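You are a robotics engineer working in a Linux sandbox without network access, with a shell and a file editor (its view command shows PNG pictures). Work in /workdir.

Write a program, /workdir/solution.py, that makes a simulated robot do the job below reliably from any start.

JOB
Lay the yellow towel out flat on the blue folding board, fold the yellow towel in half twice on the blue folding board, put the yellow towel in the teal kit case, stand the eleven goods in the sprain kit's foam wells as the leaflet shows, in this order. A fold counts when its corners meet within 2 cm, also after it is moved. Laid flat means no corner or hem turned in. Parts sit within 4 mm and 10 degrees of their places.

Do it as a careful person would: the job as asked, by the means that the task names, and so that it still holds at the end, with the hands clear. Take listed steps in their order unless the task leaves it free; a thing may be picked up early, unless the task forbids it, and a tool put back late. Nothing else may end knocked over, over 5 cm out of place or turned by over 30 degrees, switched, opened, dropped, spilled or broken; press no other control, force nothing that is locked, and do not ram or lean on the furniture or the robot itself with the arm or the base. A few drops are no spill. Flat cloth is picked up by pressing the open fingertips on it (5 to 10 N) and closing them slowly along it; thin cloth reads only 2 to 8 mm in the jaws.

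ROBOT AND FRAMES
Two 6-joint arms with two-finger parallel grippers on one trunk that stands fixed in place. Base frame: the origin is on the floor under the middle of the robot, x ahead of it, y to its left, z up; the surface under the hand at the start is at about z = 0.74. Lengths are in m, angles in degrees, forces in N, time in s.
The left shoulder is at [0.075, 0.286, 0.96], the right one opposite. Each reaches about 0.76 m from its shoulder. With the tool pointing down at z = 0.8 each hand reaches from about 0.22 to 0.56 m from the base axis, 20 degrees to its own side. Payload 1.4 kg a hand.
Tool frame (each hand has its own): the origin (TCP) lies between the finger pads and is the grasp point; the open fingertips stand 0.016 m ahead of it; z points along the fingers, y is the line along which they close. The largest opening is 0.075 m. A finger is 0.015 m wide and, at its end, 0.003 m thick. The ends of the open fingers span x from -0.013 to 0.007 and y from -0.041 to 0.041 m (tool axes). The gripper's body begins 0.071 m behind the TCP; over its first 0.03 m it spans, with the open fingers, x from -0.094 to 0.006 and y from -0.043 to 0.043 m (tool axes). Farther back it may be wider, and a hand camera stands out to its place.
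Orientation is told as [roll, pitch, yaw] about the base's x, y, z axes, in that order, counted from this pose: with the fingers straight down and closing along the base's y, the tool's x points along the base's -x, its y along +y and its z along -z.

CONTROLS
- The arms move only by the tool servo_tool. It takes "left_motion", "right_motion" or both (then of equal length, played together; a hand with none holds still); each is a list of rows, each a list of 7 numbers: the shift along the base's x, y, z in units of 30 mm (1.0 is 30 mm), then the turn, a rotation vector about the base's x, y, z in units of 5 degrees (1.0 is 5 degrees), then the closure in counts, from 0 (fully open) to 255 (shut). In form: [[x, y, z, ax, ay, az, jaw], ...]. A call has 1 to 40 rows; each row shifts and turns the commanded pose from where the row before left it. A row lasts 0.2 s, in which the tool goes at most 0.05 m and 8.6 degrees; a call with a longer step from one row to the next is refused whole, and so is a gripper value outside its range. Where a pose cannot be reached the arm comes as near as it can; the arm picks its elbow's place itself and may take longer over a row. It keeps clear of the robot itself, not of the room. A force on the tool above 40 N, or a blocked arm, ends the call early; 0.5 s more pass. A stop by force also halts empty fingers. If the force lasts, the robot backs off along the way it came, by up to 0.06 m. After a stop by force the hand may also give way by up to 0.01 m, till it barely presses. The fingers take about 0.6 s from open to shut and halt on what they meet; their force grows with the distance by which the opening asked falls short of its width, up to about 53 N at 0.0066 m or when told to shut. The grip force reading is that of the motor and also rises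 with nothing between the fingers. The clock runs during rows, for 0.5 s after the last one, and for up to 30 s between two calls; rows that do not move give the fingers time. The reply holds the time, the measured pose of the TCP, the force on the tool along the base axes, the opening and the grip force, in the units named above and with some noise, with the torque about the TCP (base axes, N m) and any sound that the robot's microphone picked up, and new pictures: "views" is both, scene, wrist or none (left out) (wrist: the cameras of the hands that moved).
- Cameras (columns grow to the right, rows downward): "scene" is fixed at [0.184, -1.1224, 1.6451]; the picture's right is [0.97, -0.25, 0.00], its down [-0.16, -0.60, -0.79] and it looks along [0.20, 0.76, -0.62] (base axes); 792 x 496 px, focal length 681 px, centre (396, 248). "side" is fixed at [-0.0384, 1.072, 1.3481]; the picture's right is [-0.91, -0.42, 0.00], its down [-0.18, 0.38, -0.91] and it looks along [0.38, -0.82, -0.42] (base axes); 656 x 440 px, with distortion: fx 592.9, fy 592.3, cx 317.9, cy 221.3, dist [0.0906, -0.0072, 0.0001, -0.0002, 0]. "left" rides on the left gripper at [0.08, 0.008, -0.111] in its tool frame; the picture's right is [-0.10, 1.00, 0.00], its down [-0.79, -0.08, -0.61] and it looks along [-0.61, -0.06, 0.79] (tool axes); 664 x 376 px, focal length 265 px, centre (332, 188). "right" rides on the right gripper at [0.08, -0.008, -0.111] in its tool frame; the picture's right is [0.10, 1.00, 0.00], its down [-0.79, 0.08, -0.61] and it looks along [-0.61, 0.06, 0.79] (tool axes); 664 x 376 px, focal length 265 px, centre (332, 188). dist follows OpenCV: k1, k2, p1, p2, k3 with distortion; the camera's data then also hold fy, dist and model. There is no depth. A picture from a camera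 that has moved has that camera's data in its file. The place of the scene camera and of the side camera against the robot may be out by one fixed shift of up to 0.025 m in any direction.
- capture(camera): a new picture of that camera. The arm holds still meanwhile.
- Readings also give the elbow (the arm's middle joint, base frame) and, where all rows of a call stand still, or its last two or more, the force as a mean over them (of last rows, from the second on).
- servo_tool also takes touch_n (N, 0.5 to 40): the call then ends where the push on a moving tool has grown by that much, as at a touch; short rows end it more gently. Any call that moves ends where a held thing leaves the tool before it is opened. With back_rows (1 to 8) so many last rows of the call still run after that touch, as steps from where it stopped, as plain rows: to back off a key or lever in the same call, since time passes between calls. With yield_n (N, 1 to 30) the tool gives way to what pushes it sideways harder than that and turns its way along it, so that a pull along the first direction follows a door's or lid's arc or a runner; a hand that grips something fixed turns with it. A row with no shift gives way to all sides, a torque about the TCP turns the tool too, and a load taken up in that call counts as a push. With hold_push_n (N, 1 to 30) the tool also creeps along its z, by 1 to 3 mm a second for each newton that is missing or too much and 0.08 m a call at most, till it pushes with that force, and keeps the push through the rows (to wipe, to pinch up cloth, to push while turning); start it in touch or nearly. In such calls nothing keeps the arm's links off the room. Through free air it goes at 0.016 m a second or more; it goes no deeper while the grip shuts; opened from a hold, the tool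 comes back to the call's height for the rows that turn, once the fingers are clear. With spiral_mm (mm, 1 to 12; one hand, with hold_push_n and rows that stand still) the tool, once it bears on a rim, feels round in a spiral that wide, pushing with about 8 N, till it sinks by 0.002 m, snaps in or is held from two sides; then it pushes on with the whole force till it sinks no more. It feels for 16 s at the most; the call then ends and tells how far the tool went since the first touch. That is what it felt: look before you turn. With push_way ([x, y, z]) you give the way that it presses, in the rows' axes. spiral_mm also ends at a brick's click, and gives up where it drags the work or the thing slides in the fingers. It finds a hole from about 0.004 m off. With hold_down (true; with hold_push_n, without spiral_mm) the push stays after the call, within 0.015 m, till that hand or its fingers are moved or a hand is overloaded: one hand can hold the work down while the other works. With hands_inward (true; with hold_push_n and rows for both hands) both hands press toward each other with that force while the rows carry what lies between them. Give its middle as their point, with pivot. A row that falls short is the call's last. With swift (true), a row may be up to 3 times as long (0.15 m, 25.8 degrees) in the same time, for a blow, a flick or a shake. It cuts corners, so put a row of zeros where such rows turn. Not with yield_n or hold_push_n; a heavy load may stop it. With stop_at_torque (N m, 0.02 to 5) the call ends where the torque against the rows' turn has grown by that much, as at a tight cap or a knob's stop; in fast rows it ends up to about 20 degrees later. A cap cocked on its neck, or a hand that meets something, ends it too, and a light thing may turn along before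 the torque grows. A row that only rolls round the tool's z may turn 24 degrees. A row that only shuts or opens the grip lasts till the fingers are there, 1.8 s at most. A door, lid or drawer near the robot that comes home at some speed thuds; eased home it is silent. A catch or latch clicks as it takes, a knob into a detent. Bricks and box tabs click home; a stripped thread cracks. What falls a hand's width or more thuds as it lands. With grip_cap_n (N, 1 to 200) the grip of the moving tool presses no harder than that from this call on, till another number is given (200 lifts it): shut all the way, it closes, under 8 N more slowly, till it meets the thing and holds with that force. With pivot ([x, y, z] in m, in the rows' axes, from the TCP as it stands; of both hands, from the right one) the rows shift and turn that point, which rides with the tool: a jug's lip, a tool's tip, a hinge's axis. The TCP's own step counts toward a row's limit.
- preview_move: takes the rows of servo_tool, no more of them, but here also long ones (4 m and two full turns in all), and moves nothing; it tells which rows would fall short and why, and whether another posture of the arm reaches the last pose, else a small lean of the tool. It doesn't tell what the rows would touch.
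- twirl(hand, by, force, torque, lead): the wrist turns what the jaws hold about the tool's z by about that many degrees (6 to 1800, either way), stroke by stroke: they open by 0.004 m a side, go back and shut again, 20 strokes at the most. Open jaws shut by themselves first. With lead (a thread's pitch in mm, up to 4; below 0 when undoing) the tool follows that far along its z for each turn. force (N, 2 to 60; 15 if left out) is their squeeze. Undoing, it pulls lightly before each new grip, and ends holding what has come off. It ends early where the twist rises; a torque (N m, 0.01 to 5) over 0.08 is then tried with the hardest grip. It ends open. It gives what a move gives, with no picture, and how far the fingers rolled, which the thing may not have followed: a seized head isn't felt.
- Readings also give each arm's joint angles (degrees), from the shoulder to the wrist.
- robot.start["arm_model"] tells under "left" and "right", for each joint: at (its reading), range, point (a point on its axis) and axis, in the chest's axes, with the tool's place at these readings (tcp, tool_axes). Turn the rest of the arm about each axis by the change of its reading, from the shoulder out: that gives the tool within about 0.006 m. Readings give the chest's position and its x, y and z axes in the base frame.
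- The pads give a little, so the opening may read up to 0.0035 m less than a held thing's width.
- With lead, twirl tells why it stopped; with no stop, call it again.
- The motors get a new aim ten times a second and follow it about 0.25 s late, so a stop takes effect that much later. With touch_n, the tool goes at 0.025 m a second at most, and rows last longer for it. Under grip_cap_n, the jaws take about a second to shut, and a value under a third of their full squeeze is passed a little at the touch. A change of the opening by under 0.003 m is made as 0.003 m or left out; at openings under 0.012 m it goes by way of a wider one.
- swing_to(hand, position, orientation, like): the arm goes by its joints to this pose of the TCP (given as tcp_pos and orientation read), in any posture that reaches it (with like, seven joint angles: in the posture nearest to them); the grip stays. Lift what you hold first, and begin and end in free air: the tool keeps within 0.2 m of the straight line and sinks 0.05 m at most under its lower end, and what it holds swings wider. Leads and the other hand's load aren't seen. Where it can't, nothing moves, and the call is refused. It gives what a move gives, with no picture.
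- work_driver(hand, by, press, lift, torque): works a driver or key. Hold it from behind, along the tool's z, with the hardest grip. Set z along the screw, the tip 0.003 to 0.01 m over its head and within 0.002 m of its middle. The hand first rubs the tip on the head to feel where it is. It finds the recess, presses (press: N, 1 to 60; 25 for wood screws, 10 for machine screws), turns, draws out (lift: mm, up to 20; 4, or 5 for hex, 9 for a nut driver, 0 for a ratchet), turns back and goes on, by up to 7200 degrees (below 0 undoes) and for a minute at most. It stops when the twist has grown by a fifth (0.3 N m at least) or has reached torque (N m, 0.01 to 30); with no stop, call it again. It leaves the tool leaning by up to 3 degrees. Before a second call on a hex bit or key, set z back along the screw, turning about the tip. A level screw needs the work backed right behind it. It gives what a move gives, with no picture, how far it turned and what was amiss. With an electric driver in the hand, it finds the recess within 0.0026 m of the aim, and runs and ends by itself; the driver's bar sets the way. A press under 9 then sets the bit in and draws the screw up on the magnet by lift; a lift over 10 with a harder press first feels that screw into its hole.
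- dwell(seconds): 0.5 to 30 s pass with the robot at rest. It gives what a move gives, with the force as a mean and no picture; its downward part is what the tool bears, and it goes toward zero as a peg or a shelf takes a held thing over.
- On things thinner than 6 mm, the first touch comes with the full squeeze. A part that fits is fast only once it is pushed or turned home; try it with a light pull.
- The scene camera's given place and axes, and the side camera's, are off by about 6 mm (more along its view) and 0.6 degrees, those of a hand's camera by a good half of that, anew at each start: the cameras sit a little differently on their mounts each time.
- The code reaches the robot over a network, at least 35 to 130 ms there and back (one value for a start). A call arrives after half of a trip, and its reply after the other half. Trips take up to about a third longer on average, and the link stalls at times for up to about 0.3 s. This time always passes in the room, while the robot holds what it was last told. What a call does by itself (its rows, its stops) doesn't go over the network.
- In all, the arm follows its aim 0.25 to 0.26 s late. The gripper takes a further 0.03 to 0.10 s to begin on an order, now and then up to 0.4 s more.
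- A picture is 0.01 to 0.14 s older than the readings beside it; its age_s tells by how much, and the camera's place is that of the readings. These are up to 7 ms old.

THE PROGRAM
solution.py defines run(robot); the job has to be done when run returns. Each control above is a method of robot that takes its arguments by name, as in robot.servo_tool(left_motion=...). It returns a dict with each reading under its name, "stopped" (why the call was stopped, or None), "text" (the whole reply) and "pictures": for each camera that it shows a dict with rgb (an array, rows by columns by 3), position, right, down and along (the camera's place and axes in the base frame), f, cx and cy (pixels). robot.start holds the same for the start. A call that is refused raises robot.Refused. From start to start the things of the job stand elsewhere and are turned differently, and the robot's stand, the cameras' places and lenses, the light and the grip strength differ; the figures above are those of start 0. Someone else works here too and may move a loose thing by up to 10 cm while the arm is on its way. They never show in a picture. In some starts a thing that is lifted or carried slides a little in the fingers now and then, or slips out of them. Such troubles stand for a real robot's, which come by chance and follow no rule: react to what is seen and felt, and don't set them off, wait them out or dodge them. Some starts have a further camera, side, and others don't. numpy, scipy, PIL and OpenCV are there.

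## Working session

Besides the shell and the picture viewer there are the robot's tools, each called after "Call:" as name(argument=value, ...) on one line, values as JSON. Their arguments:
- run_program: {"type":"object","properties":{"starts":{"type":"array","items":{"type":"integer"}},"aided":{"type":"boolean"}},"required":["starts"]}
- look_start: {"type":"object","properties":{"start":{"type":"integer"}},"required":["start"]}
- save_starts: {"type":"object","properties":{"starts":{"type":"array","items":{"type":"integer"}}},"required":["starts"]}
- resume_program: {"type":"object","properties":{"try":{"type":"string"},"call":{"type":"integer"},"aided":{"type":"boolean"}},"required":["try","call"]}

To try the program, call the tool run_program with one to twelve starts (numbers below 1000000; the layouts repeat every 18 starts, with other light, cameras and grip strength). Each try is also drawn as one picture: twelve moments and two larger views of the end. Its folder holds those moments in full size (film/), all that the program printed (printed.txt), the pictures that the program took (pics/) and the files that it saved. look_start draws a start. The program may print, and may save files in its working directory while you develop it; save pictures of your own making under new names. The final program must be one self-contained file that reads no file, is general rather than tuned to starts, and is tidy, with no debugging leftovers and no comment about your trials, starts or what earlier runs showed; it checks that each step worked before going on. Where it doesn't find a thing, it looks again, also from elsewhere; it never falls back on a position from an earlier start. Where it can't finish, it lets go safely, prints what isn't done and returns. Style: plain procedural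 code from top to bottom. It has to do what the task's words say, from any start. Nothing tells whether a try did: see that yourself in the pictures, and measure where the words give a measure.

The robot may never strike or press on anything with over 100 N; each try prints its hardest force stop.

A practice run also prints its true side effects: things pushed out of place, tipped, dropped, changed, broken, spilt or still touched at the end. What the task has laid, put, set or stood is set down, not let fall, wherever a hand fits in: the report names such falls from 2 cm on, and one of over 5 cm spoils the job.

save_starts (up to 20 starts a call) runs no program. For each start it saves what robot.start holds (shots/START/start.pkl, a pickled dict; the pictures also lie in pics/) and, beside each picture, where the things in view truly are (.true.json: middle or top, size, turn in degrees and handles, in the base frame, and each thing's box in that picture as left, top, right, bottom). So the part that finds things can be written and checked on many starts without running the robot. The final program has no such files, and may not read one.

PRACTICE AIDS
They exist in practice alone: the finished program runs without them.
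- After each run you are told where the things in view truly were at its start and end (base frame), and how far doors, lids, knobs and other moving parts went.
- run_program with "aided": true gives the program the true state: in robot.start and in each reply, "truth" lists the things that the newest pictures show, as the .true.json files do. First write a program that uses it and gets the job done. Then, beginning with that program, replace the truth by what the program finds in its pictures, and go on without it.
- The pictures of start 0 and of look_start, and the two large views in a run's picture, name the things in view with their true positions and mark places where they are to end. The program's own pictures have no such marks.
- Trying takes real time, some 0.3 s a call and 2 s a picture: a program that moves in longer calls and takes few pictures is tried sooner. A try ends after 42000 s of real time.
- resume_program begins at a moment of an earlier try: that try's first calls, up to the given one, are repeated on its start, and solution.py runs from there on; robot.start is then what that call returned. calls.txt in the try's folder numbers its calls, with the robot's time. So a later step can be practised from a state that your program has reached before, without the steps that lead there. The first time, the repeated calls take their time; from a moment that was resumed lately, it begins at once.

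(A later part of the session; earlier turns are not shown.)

```bash
cd /workdir && ls && wc -l src/*.py && cat src/a_core.py
```

```text
__pycache__
brief.py
calls.py
dev.py
devlib.py
fake.py
gl.py
gooddev.py
harness.py
joints.py
lib.py
maps.py
offline.py
pics
runs
shots
solution.py
src
start0
tb.py
tile.py
tmp
towdev.py
viz.py
  250 src/a_core.py
  443 src/b_sight.py
  325 src/c_move.py
  124 src/d_cloth_sight.py
  405 src/e_towel.py
  162 src/g_goods.py
 1709 total
"""Flatten and fold the towel, put it in the sprain kit's case, and stand the goods in their wells.

Lengths are in metres and angles in radians. A pose is a pair (position, rotation matrix) in the base frame.
"""
from types import SimpleNamespace

import cv2
import numpy as np
from scipy import ndimage
from scipy.optimize import least_squares
from scipy.spatial.transform import Rotation

DEG = np.pi / 180
UP = np.array([0.0, 0.0, 1.0])
HANDS = ("left", "right")
SIDE = {"left": 1, "right": -1}
OTHER = {"left": "right", "right": "left"}

# The arms and their hands.
SHOULDER_UP = 0.0409
SHOULDER = np.array([0.02, 0.0, 0.0])
UPPER_ARM = np.array([0.0, 0.0, 0.264])
FOREARM = np.array([0.245, 0.0, 0.06])
WRIST = np.array([0.074, 0.0, 0.0])
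HAND = np.array([0.1663, 0.0, -0.044])
STRAIGHT = -np.arctan2(FOREARM[0], FOREARM[2])
TOOL_AXES = np.array([[0.0, 0.0, 1.0], [0.0, 1.0, 0.0], [-1.0, 0.0, 0.0]])
POINTING_DOWN = np.diag([-1.0, 1.0, -1.0])
FINGERTIPS = np.array([0.004, 0.0, 0.016])
OPEN = 0.075
JOINT_FRICTION = np.array([0.3, 1.7, 1.05, 1.35, 1.05, 1.15]) * DEG
STIFFNESS = np.array([80, 80, 80, 20, 20, 20])
BEAM_MIDDLE, BEAM_HALF = np.array([0.04, 0.0, 0.82]), np.array([0.122, 0.435, 0.034])
HOME = np.array([0, 15, 0, 72, 0, 0]) * DEG

# The table, the board and the case. The case's x runs from the towel's bay to the foam.
TABLE_Z = 0.74
BOARD_HALF, BOARD_Z = np.array([0.1883, 0.2083]), 0.746
CASE_HALF, RIM_Z, FOAM_Z, FLOOR_Z = np.array([0.168, 0.110]), 0.763, 0.7575, 0.744
BAY_MIDDLE, BAY_HALF = np.array([-0.0625, 0.0]), np.array([0.102, 0.106])
WELL_PLAY = 0.001

# Half the width (and half the depth, for the box) and the height of each kind of goods.
GOODS = {
    "bandage": (0.021, 0.050),
    "jar": (0.0195, 0.041),
    "can": (0.0175, 0.090),
    "roll": (0.021, 0.025),
    "box": (0.011, 0.055),
    "vial": (0.008, 0.052),
}
BOX_HALF = np.array([0.020, 0.011])

# The leaflet's plan, in its order: which kind goes where in the case.
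WELLS = [
    ("bandage", (0.135, 0.0795)), ("bandage", (0.135, 0.0265)),
    ("jar", (0.135, -0.0787)), ("can", (0.135, -0.0265)),
    ("roll", (0.076, 0.0795)), ("roll", (0.076, 0.0265)),
    ("box", (0.076, -0.0177)),
    ("vial", (0.0911, -0.0568)), ("vial", (0.0911, -0.0878)),
    ("vial", (0.0611, -0.0568)), ("vial", (0.0611, -0.0878)),
]

S = SimpleNamespace()


class Stuck(Exception):
    """A step cannot be finished."""


# ---------------------------------------------------------------------------------------------- geometry

def rotation(axis, angle):
    """Rotation matrices about the x, y or z axis."""
    i, j = (axis + 1) % 3, (axis + 2) % 3
    m = np.zeros(np.shape(angle) + (3, 3))
    m[..., axis, axis] = 1
    m[..., i, i] = m[..., j, j] = np.cos(angle)
    m[..., j, i] = np.sin(angle)
    m[..., i, j] = -m[..., j, i]
    return m


def rot_x(a):
    return rotation(0, a)


def rot_y(a):
    return rotation(1, a)


def rot_z(a):
    return rotation(2, a)


def turned(axes, v):
    return (axes @ np.asarray(v, float)[..., None])[..., 0]


def stack(*parts):
    return np.stack(np.broadcast_arrays(*parts), -1)


def combinations(*options):
    return [grid.ravel() for grid in np.meshgrid(*options, indexing="ij")]


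def turn_of(vector):
    return cv2.Rodrigues(np.asarray(vector, float))[0]


def vector_of(turn):
    return Rotation.from_matrix(turn).as_rotvec()


def wrap(a, period=2 * np.pi):
    return (a + period / 2) % period - period / 2


def norm(v):
    return np.linalg.norm(v, axis=-1)


def unit(v):
    return v / (norm(v)[..., None] + 1e-12)


def heading_of(v):
    return np.arctan2(v[..., 1], v[..., 0])


def direction(a):
    return np.stack([np.cos(a), np.sin(a)], -1)


def at_height(xy, z):
    xy = np.asarray(xy, float)[..., :2]
    return np.concatenate([xy, np.broadcast_to(z, xy.shape[:-1])[..., None]], -1)


def from_frame(frame, xy):
    """Points given in a level frame (x, y, yaw), in the base frame."""
    return np.asarray(xy)[..., :2] @ rot_z(frame[2])[:2, :2].T + frame[:2]


def to_frame(frame, xy):
    return (np.asarray(xy)[..., :2] - frame[:2]) @ rot_z(frame[2])[:2, :2]


def outside_box(xy, half):
    """Signed distance from a centred rectangle or box."""
    d = np.abs(xy) - half
    return norm(np.maximum(d, 0)) + np.minimum(d.max(-1), 0)


def attitude(heading, tilt):
    """Tool axes that close on a level line across `heading`, the fingers leaning that way by `tilt`."""
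    return rot_z(heading) @ rot_y(-tilt) @ POINTING_DOWN


def blend(a, b, share):
    return a[0] + (b[0] - a[0]) * share, turn_of(vector_of(b[1] @ a[1].T) * share) @ a[1]


# -------------------------------------------------------------------------------------------- kinematics

def arm_points(hand, q):
    """The elbow, the two wrist joints and the TCP, with the tool's axes, for one set of joint angles or many."""
    swing, pitches = rot_z(q[..., 0]), np.cumsum(q[..., 1:4], -1)
    upper, fore, wrist = (swing @ rot_y(pitches[..., i]) for i in range(3))
    tool = wrist @ rot_z(q[..., 4]) @ rot_x(q[..., 5])
    elbow = S.base[hand] + swing @ SHOULDER + upper @ UPPER_ARM
    joint = elbow + fore @ FOREARM
    centre = joint + wrist @ WRIST
    return elbow, joint, centre, centre + tool @ HAND, tool @ TOOL_AXES


def forward(hand, q):
    return arm_points(hand, q)[3:]


def inverse(hand, pose):
    """The joint angles for one pose or many; the elbow comes out straight where it is too far."""
    tool = pose[1] @ TOOL_AXES.T
    centre = pose[0] - S.base[hand] - tool @ HAND
    swing = heading_of(centre)
    m = rot_z(-swing) @ tool
    pitch, yaw = np.arctan2(-m[..., 2, 0], m[..., 0, 0]), np.arcsin(np.clip(m[..., 1, 0], -1, 1))
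    roll = np.arctan2(-m[..., 1, 2], m[..., 1, 1])
    out = norm(centre[..., :2]) - SHOULDER[0] - WRIST[0] * np.cos(pitch)
    up = centre[..., 2] + WRIST[0] * np.sin(pitch)
    a, b = norm(UPPER_ARM), norm(FOREARM)
    bend = np.arccos(np.clip((out ** 2 + up ** 2 - a ** 2 - b ** 2) / (2 * a * b), -1, 1))
    shoulder = np.arctan2(out, up) - np.arctan2(b * np.sin(bend), a + b * np.cos(bend))
    elbow = bend + STRAIGHT
    return stack(swing, shoulder, elbow, pitch - shoulder - elbow, yaw, roll)


def jacobian(hand, q):
    places = forward(hand, q + np.vstack([np.zeros(6), 1e-6 * np.eye(6)]))[0]
    return (places[1:] - places[0]).T / 1e-6


def joints_for(hand, pose):
    """The motor angles that put the real tool at a pose."""
    part = S.x[PART[hand]]
    q = inverse(hand, (pose[0] - part[SHIFT], pose[1]))
    return q - joint_errors(part, q, S.play[hand]) - S.slack[hand]


def room_of(hand, q):
    """How far the joints stay from their ends and the elbow from being stretched."""
    low, high = S.limits[hand]
    return np.minimum(np.minimum(q - low, high - q).min(-1), 0.5 * (q[..., 2] - STRAIGHT - 20 * DEG))


def tool_pose(hand):
    return real_pose(hand, S.x[PART[hand]], S.q[hand], S.play[hand], S.slack[hand])


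def bearing(hand, xy):
    return heading_of(np.asarray(xy)[..., :2] - S.base[hand][:2])


def opening(hand):
    return S.reply[hand + "_gripper_width"]


def read_pose(reply, hand):
    turn = Rotation.from_euler("xyz", reply[hand + "_orientation"], degrees=True).as_matrix()
    return np.array(reply[hand + "_tcp_pos"]), turn @ POINTING_DOWN


def take_readings(reply):
    S.reply = reply
    S.q = {hand: inverse(hand, read_pose(reply, hand)) for hand in HANDS}


def set_up(robot):
    S.__dict__.clear()
    S.robot, S.base, S.limits, S.play, S.jaw, S.aim, S.friction, S.doubt = robot, {}, {}, {}, {}, {}, {}, {}
    for hand in HANDS:
        model = robot.start["arm_model"][hand]
        S.base[hand] = np.round(robot.start["chest position"], 3) + model["point"][0] + SHOULDER_UP * UP
        ends = (np.delete(model["range"], 2, 0).T - [0, 0, 90, 0, 90, 0]) * DEG
        S.limits[hand] = np.sort(ends * [-SIDE[hand], 1, 1, 1, SIDE[hand], -SIDE[hand]], 0)
        S.play[hand], S.jaw[hand], S.aim[hand] = np.zeros(6), OPEN, read_pose(robot.start, hand)
        S.friction[hand] = JOINT_FRICTION.copy()
        S.doubt[hand] = np.eye(2) * (0.2 * JOINT_FRICTION[:, None, None]) ** 2
    take_readings(robot.start)
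```

```bash
cd /workdir && cat src/b_sight.py
```

```text
# ---------------------------------------------------------------------------------------------- pictures

def sample(image, uv):
    """Bilinear values of an image at pixel positions."""
    flat = (uv.reshape(-1, 2) - 0.5).clip(-9, 9999).astype(np.float32)
    count = len(flat)
    grid = np.resize(flat, (count // 512 + 1, 512, 2)) if count else np.zeros((1, 1, 2), np.float32)
    values = cv2.remap(image.astype(np.float32, copy=False), grid, None, cv2.INTER_LINEAR,
                       borderMode=cv2.BORDER_REPLICATE)
    return values.reshape(-1, *image.shape[2:])[:count].reshape(uv.shape[:-1] + image.shape[2:])


def project(view, points):
    local = (points - view.pose[0]) @ view.pose[1]
    return view.centre + view.f * local[..., :2] / np.maximum(local[..., 2:], 1e-3)


def rays(view, uv):
    return at_height((uv - view.centre) / view.f, 1.0) @ view.pose[1].T


def on_level(view, uv, z):
    """Where the rays through these pixels meet a height."""
    ray = rays(view, uv)
    return view.pose[0] + ray * ((z - view.pose[0][2]) / np.minimum(ray[..., 2], -1e-3))[..., None]


def in_sight(view, uv):
    """Which pixel positions lie in the picture and are not hidden by the camera's own hand."""
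    inside = (uv > 1).all(-1) & (uv < 2 * view.centre - 1).all(-1)
    return inside & (sample(view.hidden, uv) == 0)


def pixels_of(mask):
    return np.argwhere(mask)[:, ::-1] + 0.5


def grow(mask, pixels):
    disc = cv2.getStructuringElement(cv2.MORPH_ELLIPSE, (2 * abs(pixels) + 1,) * 2)
    return (cv2.dilate if pixels > 0 else cv2.erode)(mask.astype(np.uint8), disc) > 0


def table_colour(view):
    """The colour of the bare table top in a picture."""
    uv = np.mgrid[2:2 * view.centre[0]:4, 2:2 * view.centre[1]:4].reshape(2, -1).T
    xy = on_level(view, uv, TABLE_Z)[:, :2]
    rgb = sample(view.rgb, uv[outside_box(xy - [0.5, 0], [0.3, 0.6]) < 0]) + 2
    rgb = rgb[(np.abs(np.log(rgb / rgb[:, 1:2]) - [0, 0, -0.1]) < [0.16, 1, 0.2]).all(1)]
    if len(rgb) < 50:
        return None
    return np.median(rgb[rgb[:, 1] >= np.percentile(rgb[:, 1], 75)], 0)


def hand_outline(hand, width):
    """The part of a wrist picture that the hand hides at an opening."""
    camera = SimpleNamespace(pose=camera_mount(hand, S.x), f=S.lens[hand][0], centre=S.lens[hand][1])
    mask = np.zeros((2 * camera.centre[::-1]).astype(int), np.uint8)
    parts = [(FINGER + [0, width / 2, 0]) * [1, side, 1] for side in (1, -1)] + [PALM]
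    for part in parts:
        for first in range(0, len(part) - 4, 4):
            cv2.fillConvexPoly(mask, cv2.convexHull(project(camera, part[first:first + 8]).astype(np.int32)), 1)
    return grow(mask, 4 if hand in S.fingers_seen else 12).astype(np.float32)


def paint(view):
    """Sort a view's pixels by their colours."""
    red, green, blue = np.moveaxis(view.shade, 2, 0)
    view.warm, view.cool, view.light = np.log(red / green), np.log(blue / green), green
    warm, cool = view.warm, view.cool
    view.blue = (cool > 0.27) & (warm > -0.33) & (warm < 0) & (green > 0.15) & (green < 0.7)
    view.teal = (warm < -0.3) & (cool > 0.04) & (cool < 0.3) & (green > 0.2)
    view.yellow = (cool < -0.25) & (warm > -0.06) & (warm < 0.2) & (green > 0.1)
    view.bare = (np.abs(warm - 0.02) < 0.13) & (cool > -0.25) & (cool < 0.09) & (green > 0.33)
    view.pale = (np.abs(warm) < 0.12) & (np.abs(cool) < 0.16) & (green > 0.55)
    view.foamy = np.minimum(1.3 * red - 0.3 * green, 0.5)


def make_view(camera, picture):
    """A picture with its camera's pose and its colours taken against the table's."""
    view = SimpleNamespace(camera=camera, f=picture["f"], centre=np.array([picture["cx"], picture["cy"]]))
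    view.rgb = picture["rgb"].astype(np.float32)
    if camera in HANDS:
        place, axes = given_pose(picture)
        axes = axes @ S.mount[camera][1].T
        view.q, view.play = inverse(camera, (place - axes @ S.mount[camera][0], axes)), S.play[camera].copy()
        view.hidden = hand_outline(camera, opening(camera))
    else:
        view.hidden = np.zeros(view.rgb.shape[:2], np.float32)
    view.slack = np.zeros(SLACK.size)
    view.pose = camera_pose(view, S.x, view.slack)
    table = table_colour(view)
    if camera not in S.white:
        S.white[camera] = table if table is not None else np.array([190.0, 190.0, 170.0])
    white = S.white[camera]
    exposure = np.clip(table[1] / white[1], 0.7, 1.4) if table is not None else 1.0
    view.shade = (cv2.GaussianBlur(view.rgb, (0, 0), 0.7) + 2) / (white * exposure).astype(np.float32)
    paint(view)
    if camera in HANDS and camera not in S.fingers_seen and opening(camera) > 0.07:
        see_fingers(view)
        view.pose = camera_pose(view, S.x, view.slack)
    return view


def level_grid(middle, half, step):
    """Points of a level grid; rows run along x and columns along y."""
    x, y = (np.arange(-h, h + step / 2, step) for h in np.broadcast_to(half, 2))
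    return np.stack(np.meshgrid(x, y, indexing="ij"), -1) + np.asarray(middle)[:2]


# ------------------------------------------------------------------------------------------- calibration
# One Kalman filter holds the places of the board and the case, each arm's joint errors and camera mount,
# and the scene camera's error. Every picture of the board's or the case's edges refines it.

BOARD, CASE = slice(0, 3), slice(3, 6)
PART = {"left": slice(6, 28), "right": slice(28, 50), "scene": slice(50, 56)}
OFFSET, BACKLASH, DROOP, SHIFT = slice(0, 6), slice(6, 12), 12, slice(13, 16)
MOUNT_TURN, MOUNT_SHIFT = slice(16, 19), slice(19, 22)
ARM_MEAN = np.r_[np.zeros(6), np.array([-0.05, -0.05, 0, -0.2, -0.15, -0.25, 0.6]) * DEG, np.zeros(9)]
ARM_SPREAD = np.r_[np.array([0.7, 0.7, 0.7, 3.5, 2.5, 4, 0.1, 0.1, 0.15, 0.2, 0.2, 0.2, 0.5]) * DEG,
                   [0.005] * 3, [0.45 * DEG] * 3, [0.004] * 3]
SCENE_SPREAD = np.r_[[0.7 * DEG] * 3, [0.016] * 3]
SLACK = np.r_[np.array([0.1, 0.12, 0.15, 0.25, 0.25, 0.25]) * DEG, [0.0007] * 3]
FINGER = np.array([[x, y, z] for z, low, thick in ((0.016, -0.006, 0.003), (-0.013, -0.026, 0.011),
                                                   (-0.04, -0.07, 0.026), (-0.062, -0.094, 0.028))
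                   for x, y in ((0.007, 0), (0.005, thick), (low, 0), (low, 0.003))])
PALM = np.array([[x, y, z] for z, y0 in ((-0.057, 0.036), (-0.072, 0.046), (-0.1, 0.046))
                 for x in (0.006, -0.094) for y in (-y0, y0)])
FINGER_EDGES = np.array([[(-0.023, 0.0002, -0.008), (-0.010, 0.0002, 0.010)],
                         [(0.0058, 0.0008, 0.0156), (0.0058, 0.0022, 0.0156)],
                         [(0.006, 0.0036, 0.013), (0.006, 0.0068, -0.006)]])


def joint_errors(part, q, play):
    droop = part[DROOP] * np.cos(q[..., 1:4].sum(-1, keepdims=True)) * np.eye(6)[3]
    return part[OFFSET] + part[BACKLASH] * play + droop


def real_pose(hand, part, q, play, slack):
    tcp, axes = forward(hand, q + joint_errors(part, q, play) + slack)
    return tcp + part[SHIFT], axes


def camera_mount(hand, x):
    part = x[PART[hand]]
    return S.mount[hand][0] + part[MOUNT_SHIFT], turn_of(part[MOUNT_TURN]) @ S.mount[hand][1]


def camera_pose(view, x, slack):
    part = x[PART[view.camera]]
    if view.camera not in HANDS:
        place, axes = S.mount[view.camera]
        return place + part[3:], turn_of(part[:3]) @ axes
    tcp, axes = real_pose(view.camera, part, view.q, view.play, slack[:6])
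    place, turn = camera_mount(view.camera, x)
    return tcp + axes @ place + slack[6:], axes @ turn


def given_pose(picture):
    axes = Rotation.from_matrix(np.c_[picture["right"], picture["down"], picture["along"]]).as_matrix()
    return np.array(picture["position"]), axes


def rectangle_edges(middle, half, count, extent):
    """Points and outward normals along a rectangle's sides."""
    along = np.linspace(-extent, extent, count)[:, None]
    normals = np.array([[1, 0], [-1, 0], [0, 1], [0, -1]])
    points = [middle + (normal + along * normal[::-1]) * half for normal in normals]
    return np.vstack(points), np.repeat(normals, count, 0)


def well_edges(kind, middle):
    if kind == "box":
        return rectangle_edges(middle, BOX_HALF + WELL_PLAY, 5, 0.7)
    count = 14 if kind == "vial" else 24
    normals = direction(np.arange(count) * 2 * np.pi / count)
    return middle + normals * (GOODS[kind][0] + WELL_PLAY), normals


def picture_normals(view, points, normals):
    """Pixel positions of points on level edges, and the edges' outward normals in the picture."""
    uv = project(view, points)
    along = unit(project(view, points + 0.001 * np.cross(UP, normals)) - uv)
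    across = np.stack([along[:, 1], -along[:, 0]], 1)
    return uv, across * np.sign(((project(view, points + 0.001 * normals) - uv) * across).sum(1))[:, None]


def edge_facing(view, points, normals):
    """Above zero where a level edge's normal points away from the camera."""
    sight = points - view.pose[0]
    return (sight[:, :2] * normals[:, :2]).sum(1) / np.abs(sight[:, 2])


def find_rise(profiles, steps):
    """Place and size of the steepest rise in each profile."""
    slope = profiles[:, 2:] - profiles[:, :-2]
    best, rows = slope[:, 1:-1].argmax(1) + 1, np.arange(len(slope))
    before, peak, after = slope[rows, best - 1], slope[rows, best], slope[rows, best + 1]
    shift = np.clip((before - after) / (2 * (before - 2 * peak + after) - 1e-9), -1, 1)
    return steps[best + 1] + shift * (steps[1] - steps[0]), peak


def outline_matches(view, frame, x, reach):
    """Pixels where the board's or the case's colour meets the table, each with the nearest model point."""
    half, top, colour = (BOARD_HALF, BOARD_Z, view.blue) if frame is BOARD else (CASE_HALF, RIM_Z, view.teal)
    table = grow(grow(view.bare, -2), 2)
    patches = ndimage.label(~table & (view.hidden == 0))[0]
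    within = project(view, at_height(from_frame(x[frame], level_grid((0, 0), 0.8 * half, 0.02)), top))
    within = within[in_sight(view, within) & (sample(colour, within) > 0.5)].astype(int)
    counts = np.bincount(patches[within[:, 1], within[:, 0]], minlength=patches.max() + 1)
    colour = colour & (counts > 0.15 * len(within))[patches]
    border = grow(grow(colour, -1) if frame is BOARD else colour, 3) & ~table & grow(table, 1)
    uv = pixels_of(border & (view.hidden == 0))
    local = to_frame(x[frame], on_level(view, uv, top))
    keep = np.flatnonzero(np.abs(outside_box(local, half)) < reach)
    keep = keep[::len(keep) // 120 + 1]
    uv, local = uv[keep], local[keep]
    side = np.eye(2)[(np.abs(local) - half).argmax(1)]
    normals = side * np.sign(local)
    local = local * (1 - side) + normals * half
    normals = at_height(normals, 0.0) @ rot_z(x[frame][2]).T
    points = at_height(from_frame(x[frame], local), top)
    points[edge_facing(view, points, normals) < 0, 2] = TABLE_Z + 0.001
    return at_height(local, points[:, 2]), uv, picture_normals(view, points, normals)[1], len(uv)


def rim_matches(view, frame, x, reach):
    """The sharp edges near the board's outline, or near the far side of the case's rim."""
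    half, top = (BOARD_HALF, BOARD_Z) if frame is BOARD else (CASE_HALF, RIM_Z)
    local, normals = rectangle_edges(0, half, *((30, 0.96) if frame is BOARD else (16, 0.85)))
    normals = at_height(normals, 0.0) @ rot_z(x[frame][2]).T
    points = at_height(from_frame(x[frame], local), top)
    near = edge_facing(view, points, normals) < 0.03
    points[near, 2] = TABLE_Z + 0.001
    uv, across = picture_normals(view, points, normals)
    steps = np.arange(-reach - 1.5, reach + 1.6, 0.5)
    lines = uv[:, None] + steps[:, None] * across[:, None]
    usable = in_sight(view, lines).all(1) & (sample(view.covered, uv) == 0) & ~(near & (frame is CASE))
    usable &= (sample(view.yellow, lines).max(1) == 0) & (sample(view.pale, lines[:, -1]) > 0.5)
    usable &= sample(view.pale, lines[:, 0]) < 0.5
    offset, size = find_rise(sample(view.shade[..., 0], lines), steps)
    good = usable & (size > 0.05) & (np.abs(offset) < reach)
    return at_height(local, points[:, 2])[good], (uv + across * offset[:, None])[good], across[good], usable.sum()


def well_matches(view, frame, x, reach, slide=0):
    """The edges of the empty wells, after sliding their pattern by up to `slide` pixels to its best fit."""
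    parts = [well_edges(*WELLS[i]) for i in range(len(WELLS)) if i not in S.filled or len(S.filled) == len(WELLS)]
    local, normals = (np.vstack(p) for p in zip(*parts))
    points = at_height(from_frame(x[frame], local), FOAM_Z)
    uv, across = picture_normals(view, points, at_height(normals, 0.0) @ rot_z(x[frame][2]).T)
    clear = sample(view.covered, uv) == 0
    if slide:
        spots = uv[clear] + level_grid((0, 0), slide, 1.5).reshape(-1, 1, 2)
        rise = sample(view.foamy, spots + 2.5 * across[clear]) - sample(view.foamy, spots - 2.5 * across[clear])
        votes = (np.clip(rise, -0.1, 0.1) * in_sight(view, spots)).sum(1)
        uv = uv + level_grid((0, 0), slide, 1.5).reshape(-1, 2)[votes.argmax()]
    steps = np.arange(-reach - 1.5, reach + 1.6, 0.5)
    lines = uv[:, None] + steps[:, None] * across[:, None]
    profiles = sample(view.foamy, lines)
    usable = clear & in_sight(view, lines).all(1) & (sample(view.yellow, lines).max(1) == 0)
    offset, size = find_rise(profiles, steps)
    good = usable & (size > 0.02) & (np.abs(offset) < reach)
    return at_height(local, FOAM_Z)[good], (uv + across * offset[:, None])[good], across[good], usable.sum()


def silhouette(view, good):
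    """The pixels that a good covers, or would cover if nothing stood before it."""
    points = good.foot + outline_points(good.kind) @ good.axes.T
    mask = np.zeros(view.rgb.shape[:2], np.uint8)
    if ((points - view.pose[0]) @ view.pose[1][:, 2]).min() > 0.01:
        cv2.fillConvexPoly(mask, cv2.convexHull((16 * project(view, points) - 8).astype(np.int32)), 1, shift=4)
    return mask > 0


def edge_rows(view, frame, x, matches):
    """Pixel misfits of matched edge points, with their slopes by the thing's place and the camera's motion."""
    local, uv, across, _ = matches
    points = at_height(from_frame(x[frame], local), local[:, 2])
    seen = project(view, points)
    depth = (points - view.pose[0]) @ view.pose[1][:, 2]
    slope = np.c_[across * view.f, -(across * (seen - view.centre)).sum(1)] @ view.pose[1].T / depth[:, None]
    by_place = np.c_[slope[:, :2], np.cross(points - at_height(x[frame], 0.0), slope)[:, 2]]
    by_camera = -np.c_[np.cross(points - view.pose[0], slope), slope]
    return ((seen - uv) * across).sum(1), by_place, by_camera


def camera_slopes(view, z):
    """How the camera turns and shifts with each entry of the state and the slack."""
    size = len(S.x)
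    slopes = np.zeros((6, len(z)))
    for i in [*range(size)[PART[view.camera]], *range(size, len(z))]:
        nudged = z + 1e-5 * (np.arange(len(z)) == i)
        place, axes = camera_pose(view, nudged[:size], nudged[size:])
        turn = axes @ view.pose[1].T
        slopes[:, i] = np.r_[turn[2, 1], turn[0, 2], turn[1, 0], place - view.pose[0]] / 1e-5
    return slopes


def fit_view(view, stages, case_spread, looseness):
    """Fit the state to a picture; gives the new state, its information and the share of edges that agree."""
    size = len(S.x)
    spread = S.cov.copy()
    spread[CASE, CASE] += np.diag(np.square([case_spread, case_spread, 5 * case_spread]))
    prior = np.diag(np.r_[np.zeros(size), (SLACK * looseness) ** -2.0])
    prior[:size, :size] = np.linalg.inv(spread)
    start = np.r_[S.x, np.zeros(SLACK.size)]
    z = start.copy()
    view.pose = camera_pose(view, z[:size], z[size:])
    for noise, searches in stages:
        matches = [(frame, search(view, frame, z, *limits)) for search, frame, *limits in searches]
        slopes = camera_slopes(view, z)
        for _ in range(3):
            information, pull, agree = prior.copy(), prior @ (start - z), []
            for frame, found in matches:
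                misfit, by_place, by_camera = edge_rows(view, frame, z, found)
                rows = by_camera @ slopes
                rows[:, frame] = by_place
                weight = 1 / (1 + (misfit / noise) ** 2) / (2.5 * noise) ** 2
                information += rows.T * weight @ rows
                pull -= rows.T @ (weight * misfit)
                agree.append(((np.abs(misfit) < 0.8).sum(), found[3]))
            z = z + np.linalg.solve(information, pull)
            view.pose = camera_pose(view, z[:size], z[size:])
    return z, information, np.array(agree), (z - start) @ prior @ (z - start)


def outline_stage(reach, noise):
    return noise, [(outline_matches, frame, reach) for frame in (BOARD, CASE)]


def edge_stage(reach, noise, slide=0):
    return noise, [(rim_matches, BOARD, reach), (rim_matches, CASE, reach), (well_matches, CASE, reach, slide)]


FINE_FIT = [edge_stage(4, 1.5, 9), edge_stage(3, 1), edge_stage(2.5, 0.5), edge_stage(2, 0.4)]
NEAR_FIT = [outline_stage(0.03, 6), outline_stage(0.015, 2), edge_stage(4, 2, 15)] + FINE_FIT
WIDE_FIT = [outline_stage(0.09, 25), outline_stage(0.06, 12), outline_stage(0.04, 6)] + NEAR_FIT


def locate(view):
    """Refine the view's pose and the calibration by the edges in it; tells whether they agreed."""
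    size = len(S.x)
    view.located = view.case_seen = False
    view.covered = grow(sum((silhouette(view, good) for good in S.goods), view.hidden) > 0, 5).astype(np.float32)
    tries = [(FINE_FIT, 0.0002, 1)] * (view.camera in S.known)
    tries += [(WIDE_FIT, 0.0002, 1), (NEAR_FIT, 0.003, 1), (WIDE_FIT, 0.03, 1), (WIDE_FIT, 0.0002, 12)]
    for stages, case_spread, looseness in tries:
        z, information, agree, surprise = fit_view(view, stages, case_spread, looseness)
        if agree[:, 0].sum() >= 25 and (agree[:, 0] >= 0.65 * agree[:, 1] - 8).all() and surprise < 45:
            S.x, S.cov = z[:size], np.linalg.inv(information)[:size, :size]
            view.slack, view.located, view.case_seen = z[size:], True, agree[1:, 0].sum() >= 30
            S.known.add(view.camera)
            break
    view.pose = camera_pose(view, S.x, view.slack)
    return view.located


def finger_pixels(view, x):
    """Points on the fingertips' outlines in a wrist picture, with their outward normals."""
    camera = SimpleNamespace(pose=camera_mount(view.camera, x), f=view.f, centre=view.centre)
    points, normals = [], []
    for side in (1, -1):
        for a, b in project(camera, (FINGER_EDGES + [0, opening(view.camera) / 2, 0]) * [1, side, 1]):
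            points.append(np.linspace(a, b, 6))
            normals.append(np.tile(side * unit(b - a)[::-1] * [1, -1], (6, 1)))
    return np.vstack(points), np.vstack(normals)


def see_fingers(view):
    """Refine a hand camera's mount by where the empty fingers show in its picture."""
    bright = np.log(np.minimum(view.shade.max(2), 0.5))
    uv, across = finger_pixels(view, S.x)
    slides = level_grid((0, 0), 15, 1.0).reshape(-1, 1, 2)
    rise = sample(bright, uv + slides + 2 * across) - sample(bright, uv + slides - 2 * across)
    steps = np.arange(-5, 5.1, 0.5)
    uv = uv + slides[np.clip(rise, -0.3, 0.3).sum(1).argmax()]
    offset, size = find_rise(sample(view.shade.max(2), uv[:, None] + steps[:, None] * across[:, None]), steps)
    seen, good = uv + across * offset[:, None], (size > 0.015) & (np.abs(offset) < 3.5)
    slopes = [finger_pixels(view, S.x + 1e-5 * nudge)[0] for nudge in np.eye(len(S.x))[PART[view.camera]][-6:]]
    uv = finger_pixels(view, S.x)[0]
    rows = np.zeros((len(uv), len(S.x)))
    rows[:, PART[view.camera]][:, -6:] = ((np.array(slopes) - uv) * across).sum(2).T / 1e-5
    misfit, weight = ((seen - uv) * across).sum(1), good / 1.2 ** 2
    for _ in range(4):
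        cov = np.linalg.inv(np.linalg.inv(S.cov) + rows.T * weight @ rows)
        change = cov @ rows.T @ (weight * misfit)
        left = misfit - rows @ change
        weight = good / (1 + (left / 0.5) ** 2) / 1.2 ** 2
    if ((np.abs(left) < 0.8) & good).reshape(6, 6).mean(1).min() > 0.6:
        S.x, S.cov = S.x + change, cov
        S.fingers_seen.add(view.camera)
        view.hidden = hand_outline(view.camera, opening(view.camera))


def rough_place(views, half, top, colour, yaws):
    """Slide the outline of the board or the case over the colours seen on the table."""
    step = 0.01
    grid = level_grid((0.5, 0), (0.6, 0.9), step)
    own, bare, dark = np.zeros((3,) + grid.shape[:2], np.float32)
    for view in views:
        uv = project(view, at_height(grid, top))
        own += sample(getattr(view, colour), uv) * in_sight(view, uv)
        bare += sample(view.pale, uv) * in_sight(view, uv)
        dark += sample((view.light < 0.5) & ~view.blue & ~view.teal & ~view.yellow, uv) * in_sight(view, uv)
        bare += sample(view.blue & (colour != "blue"), uv) * in_sight(view, uv)
    best = (-np.inf,)
    for yaw in yaws:
        local = to_frame(np.array([0, 0, yaw]), level_grid((0, 0), 0.32, step))
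        distance = outside_box(local, half)
        inside, around = distance < 0, (distance >= 0) & (distance < 0.04)
        foam = inside & (local[..., 0] > BAY_MIDDLE[0] + BAY_HALF[0]) & (colour == "teal")
        score = cv2.filter2D(own, -1, (inside - 0.7 * foam - around).astype(np.float32))
        score += cv2.filter2D(bare, -1, (0.3 * around - inside).astype(np.float32))
        score += cv2.filter2D(dark, -1, 0.4 * foam.astype(np.float32))
        cell = np.unravel_index(score.argmax(), score.shape)
        best = max(best, (score[cell], *grid[cell], yaw))
    if best[0] < 100:
        raise Stuck("the board or the case is not to be seen")
    return np.array(best[1:])


def begin_calibration(pictures):
    S.mount, S.lens, S.white, S.known, S.fingers_seen, S.filled = {}, {}, {}, set(), set(), set()
    S.slack, S.goods = {hand: np.zeros(6) for hand in HANDS}, []
    for camera in PART:
        picture = pictures[camera]
        place, axes = given_pose(picture)
        tcp, tool = read_pose(S.reply, camera) if camera in HANDS else (np.zeros(3), np.eye(3))
        S.mount[camera] = tool.T @ (place - tcp), tool.T @ axes
        S.lens[camera] = picture["f"], np.array([picture["cx"], picture["cy"]])
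    S.x = np.r_[np.zeros(6), ARM_MEAN, ARM_MEAN, np.zeros(6)]
    root = np.diag(np.r_[[0.05, 0.05, 0.15] * 2, ARM_SPREAD, ARM_SPREAD, SCENE_SPREAD])
    for hand in HANDS:
        root[PART[hand], PART[hand]][SHIFT, OFFSET] = -jacobian(hand, HOME) * ARM_SPREAD[OFFSET]
    S.cov = root @ root.T
    views = [make_view(camera, pictures[camera]) for camera in ("scene", "left", "right")]
    S.x[BOARD] = rough_place(views, BOARD_HALF, BOARD_Z, "blue", np.arange(-40, 41, 5) * DEG)
    S.x[CASE] = rough_place(views, CASE_HALF, FOAM_Z, "teal", np.arange(-180, 180, 5) * DEG)
    for view in views:
        locate(view)
    return views
```

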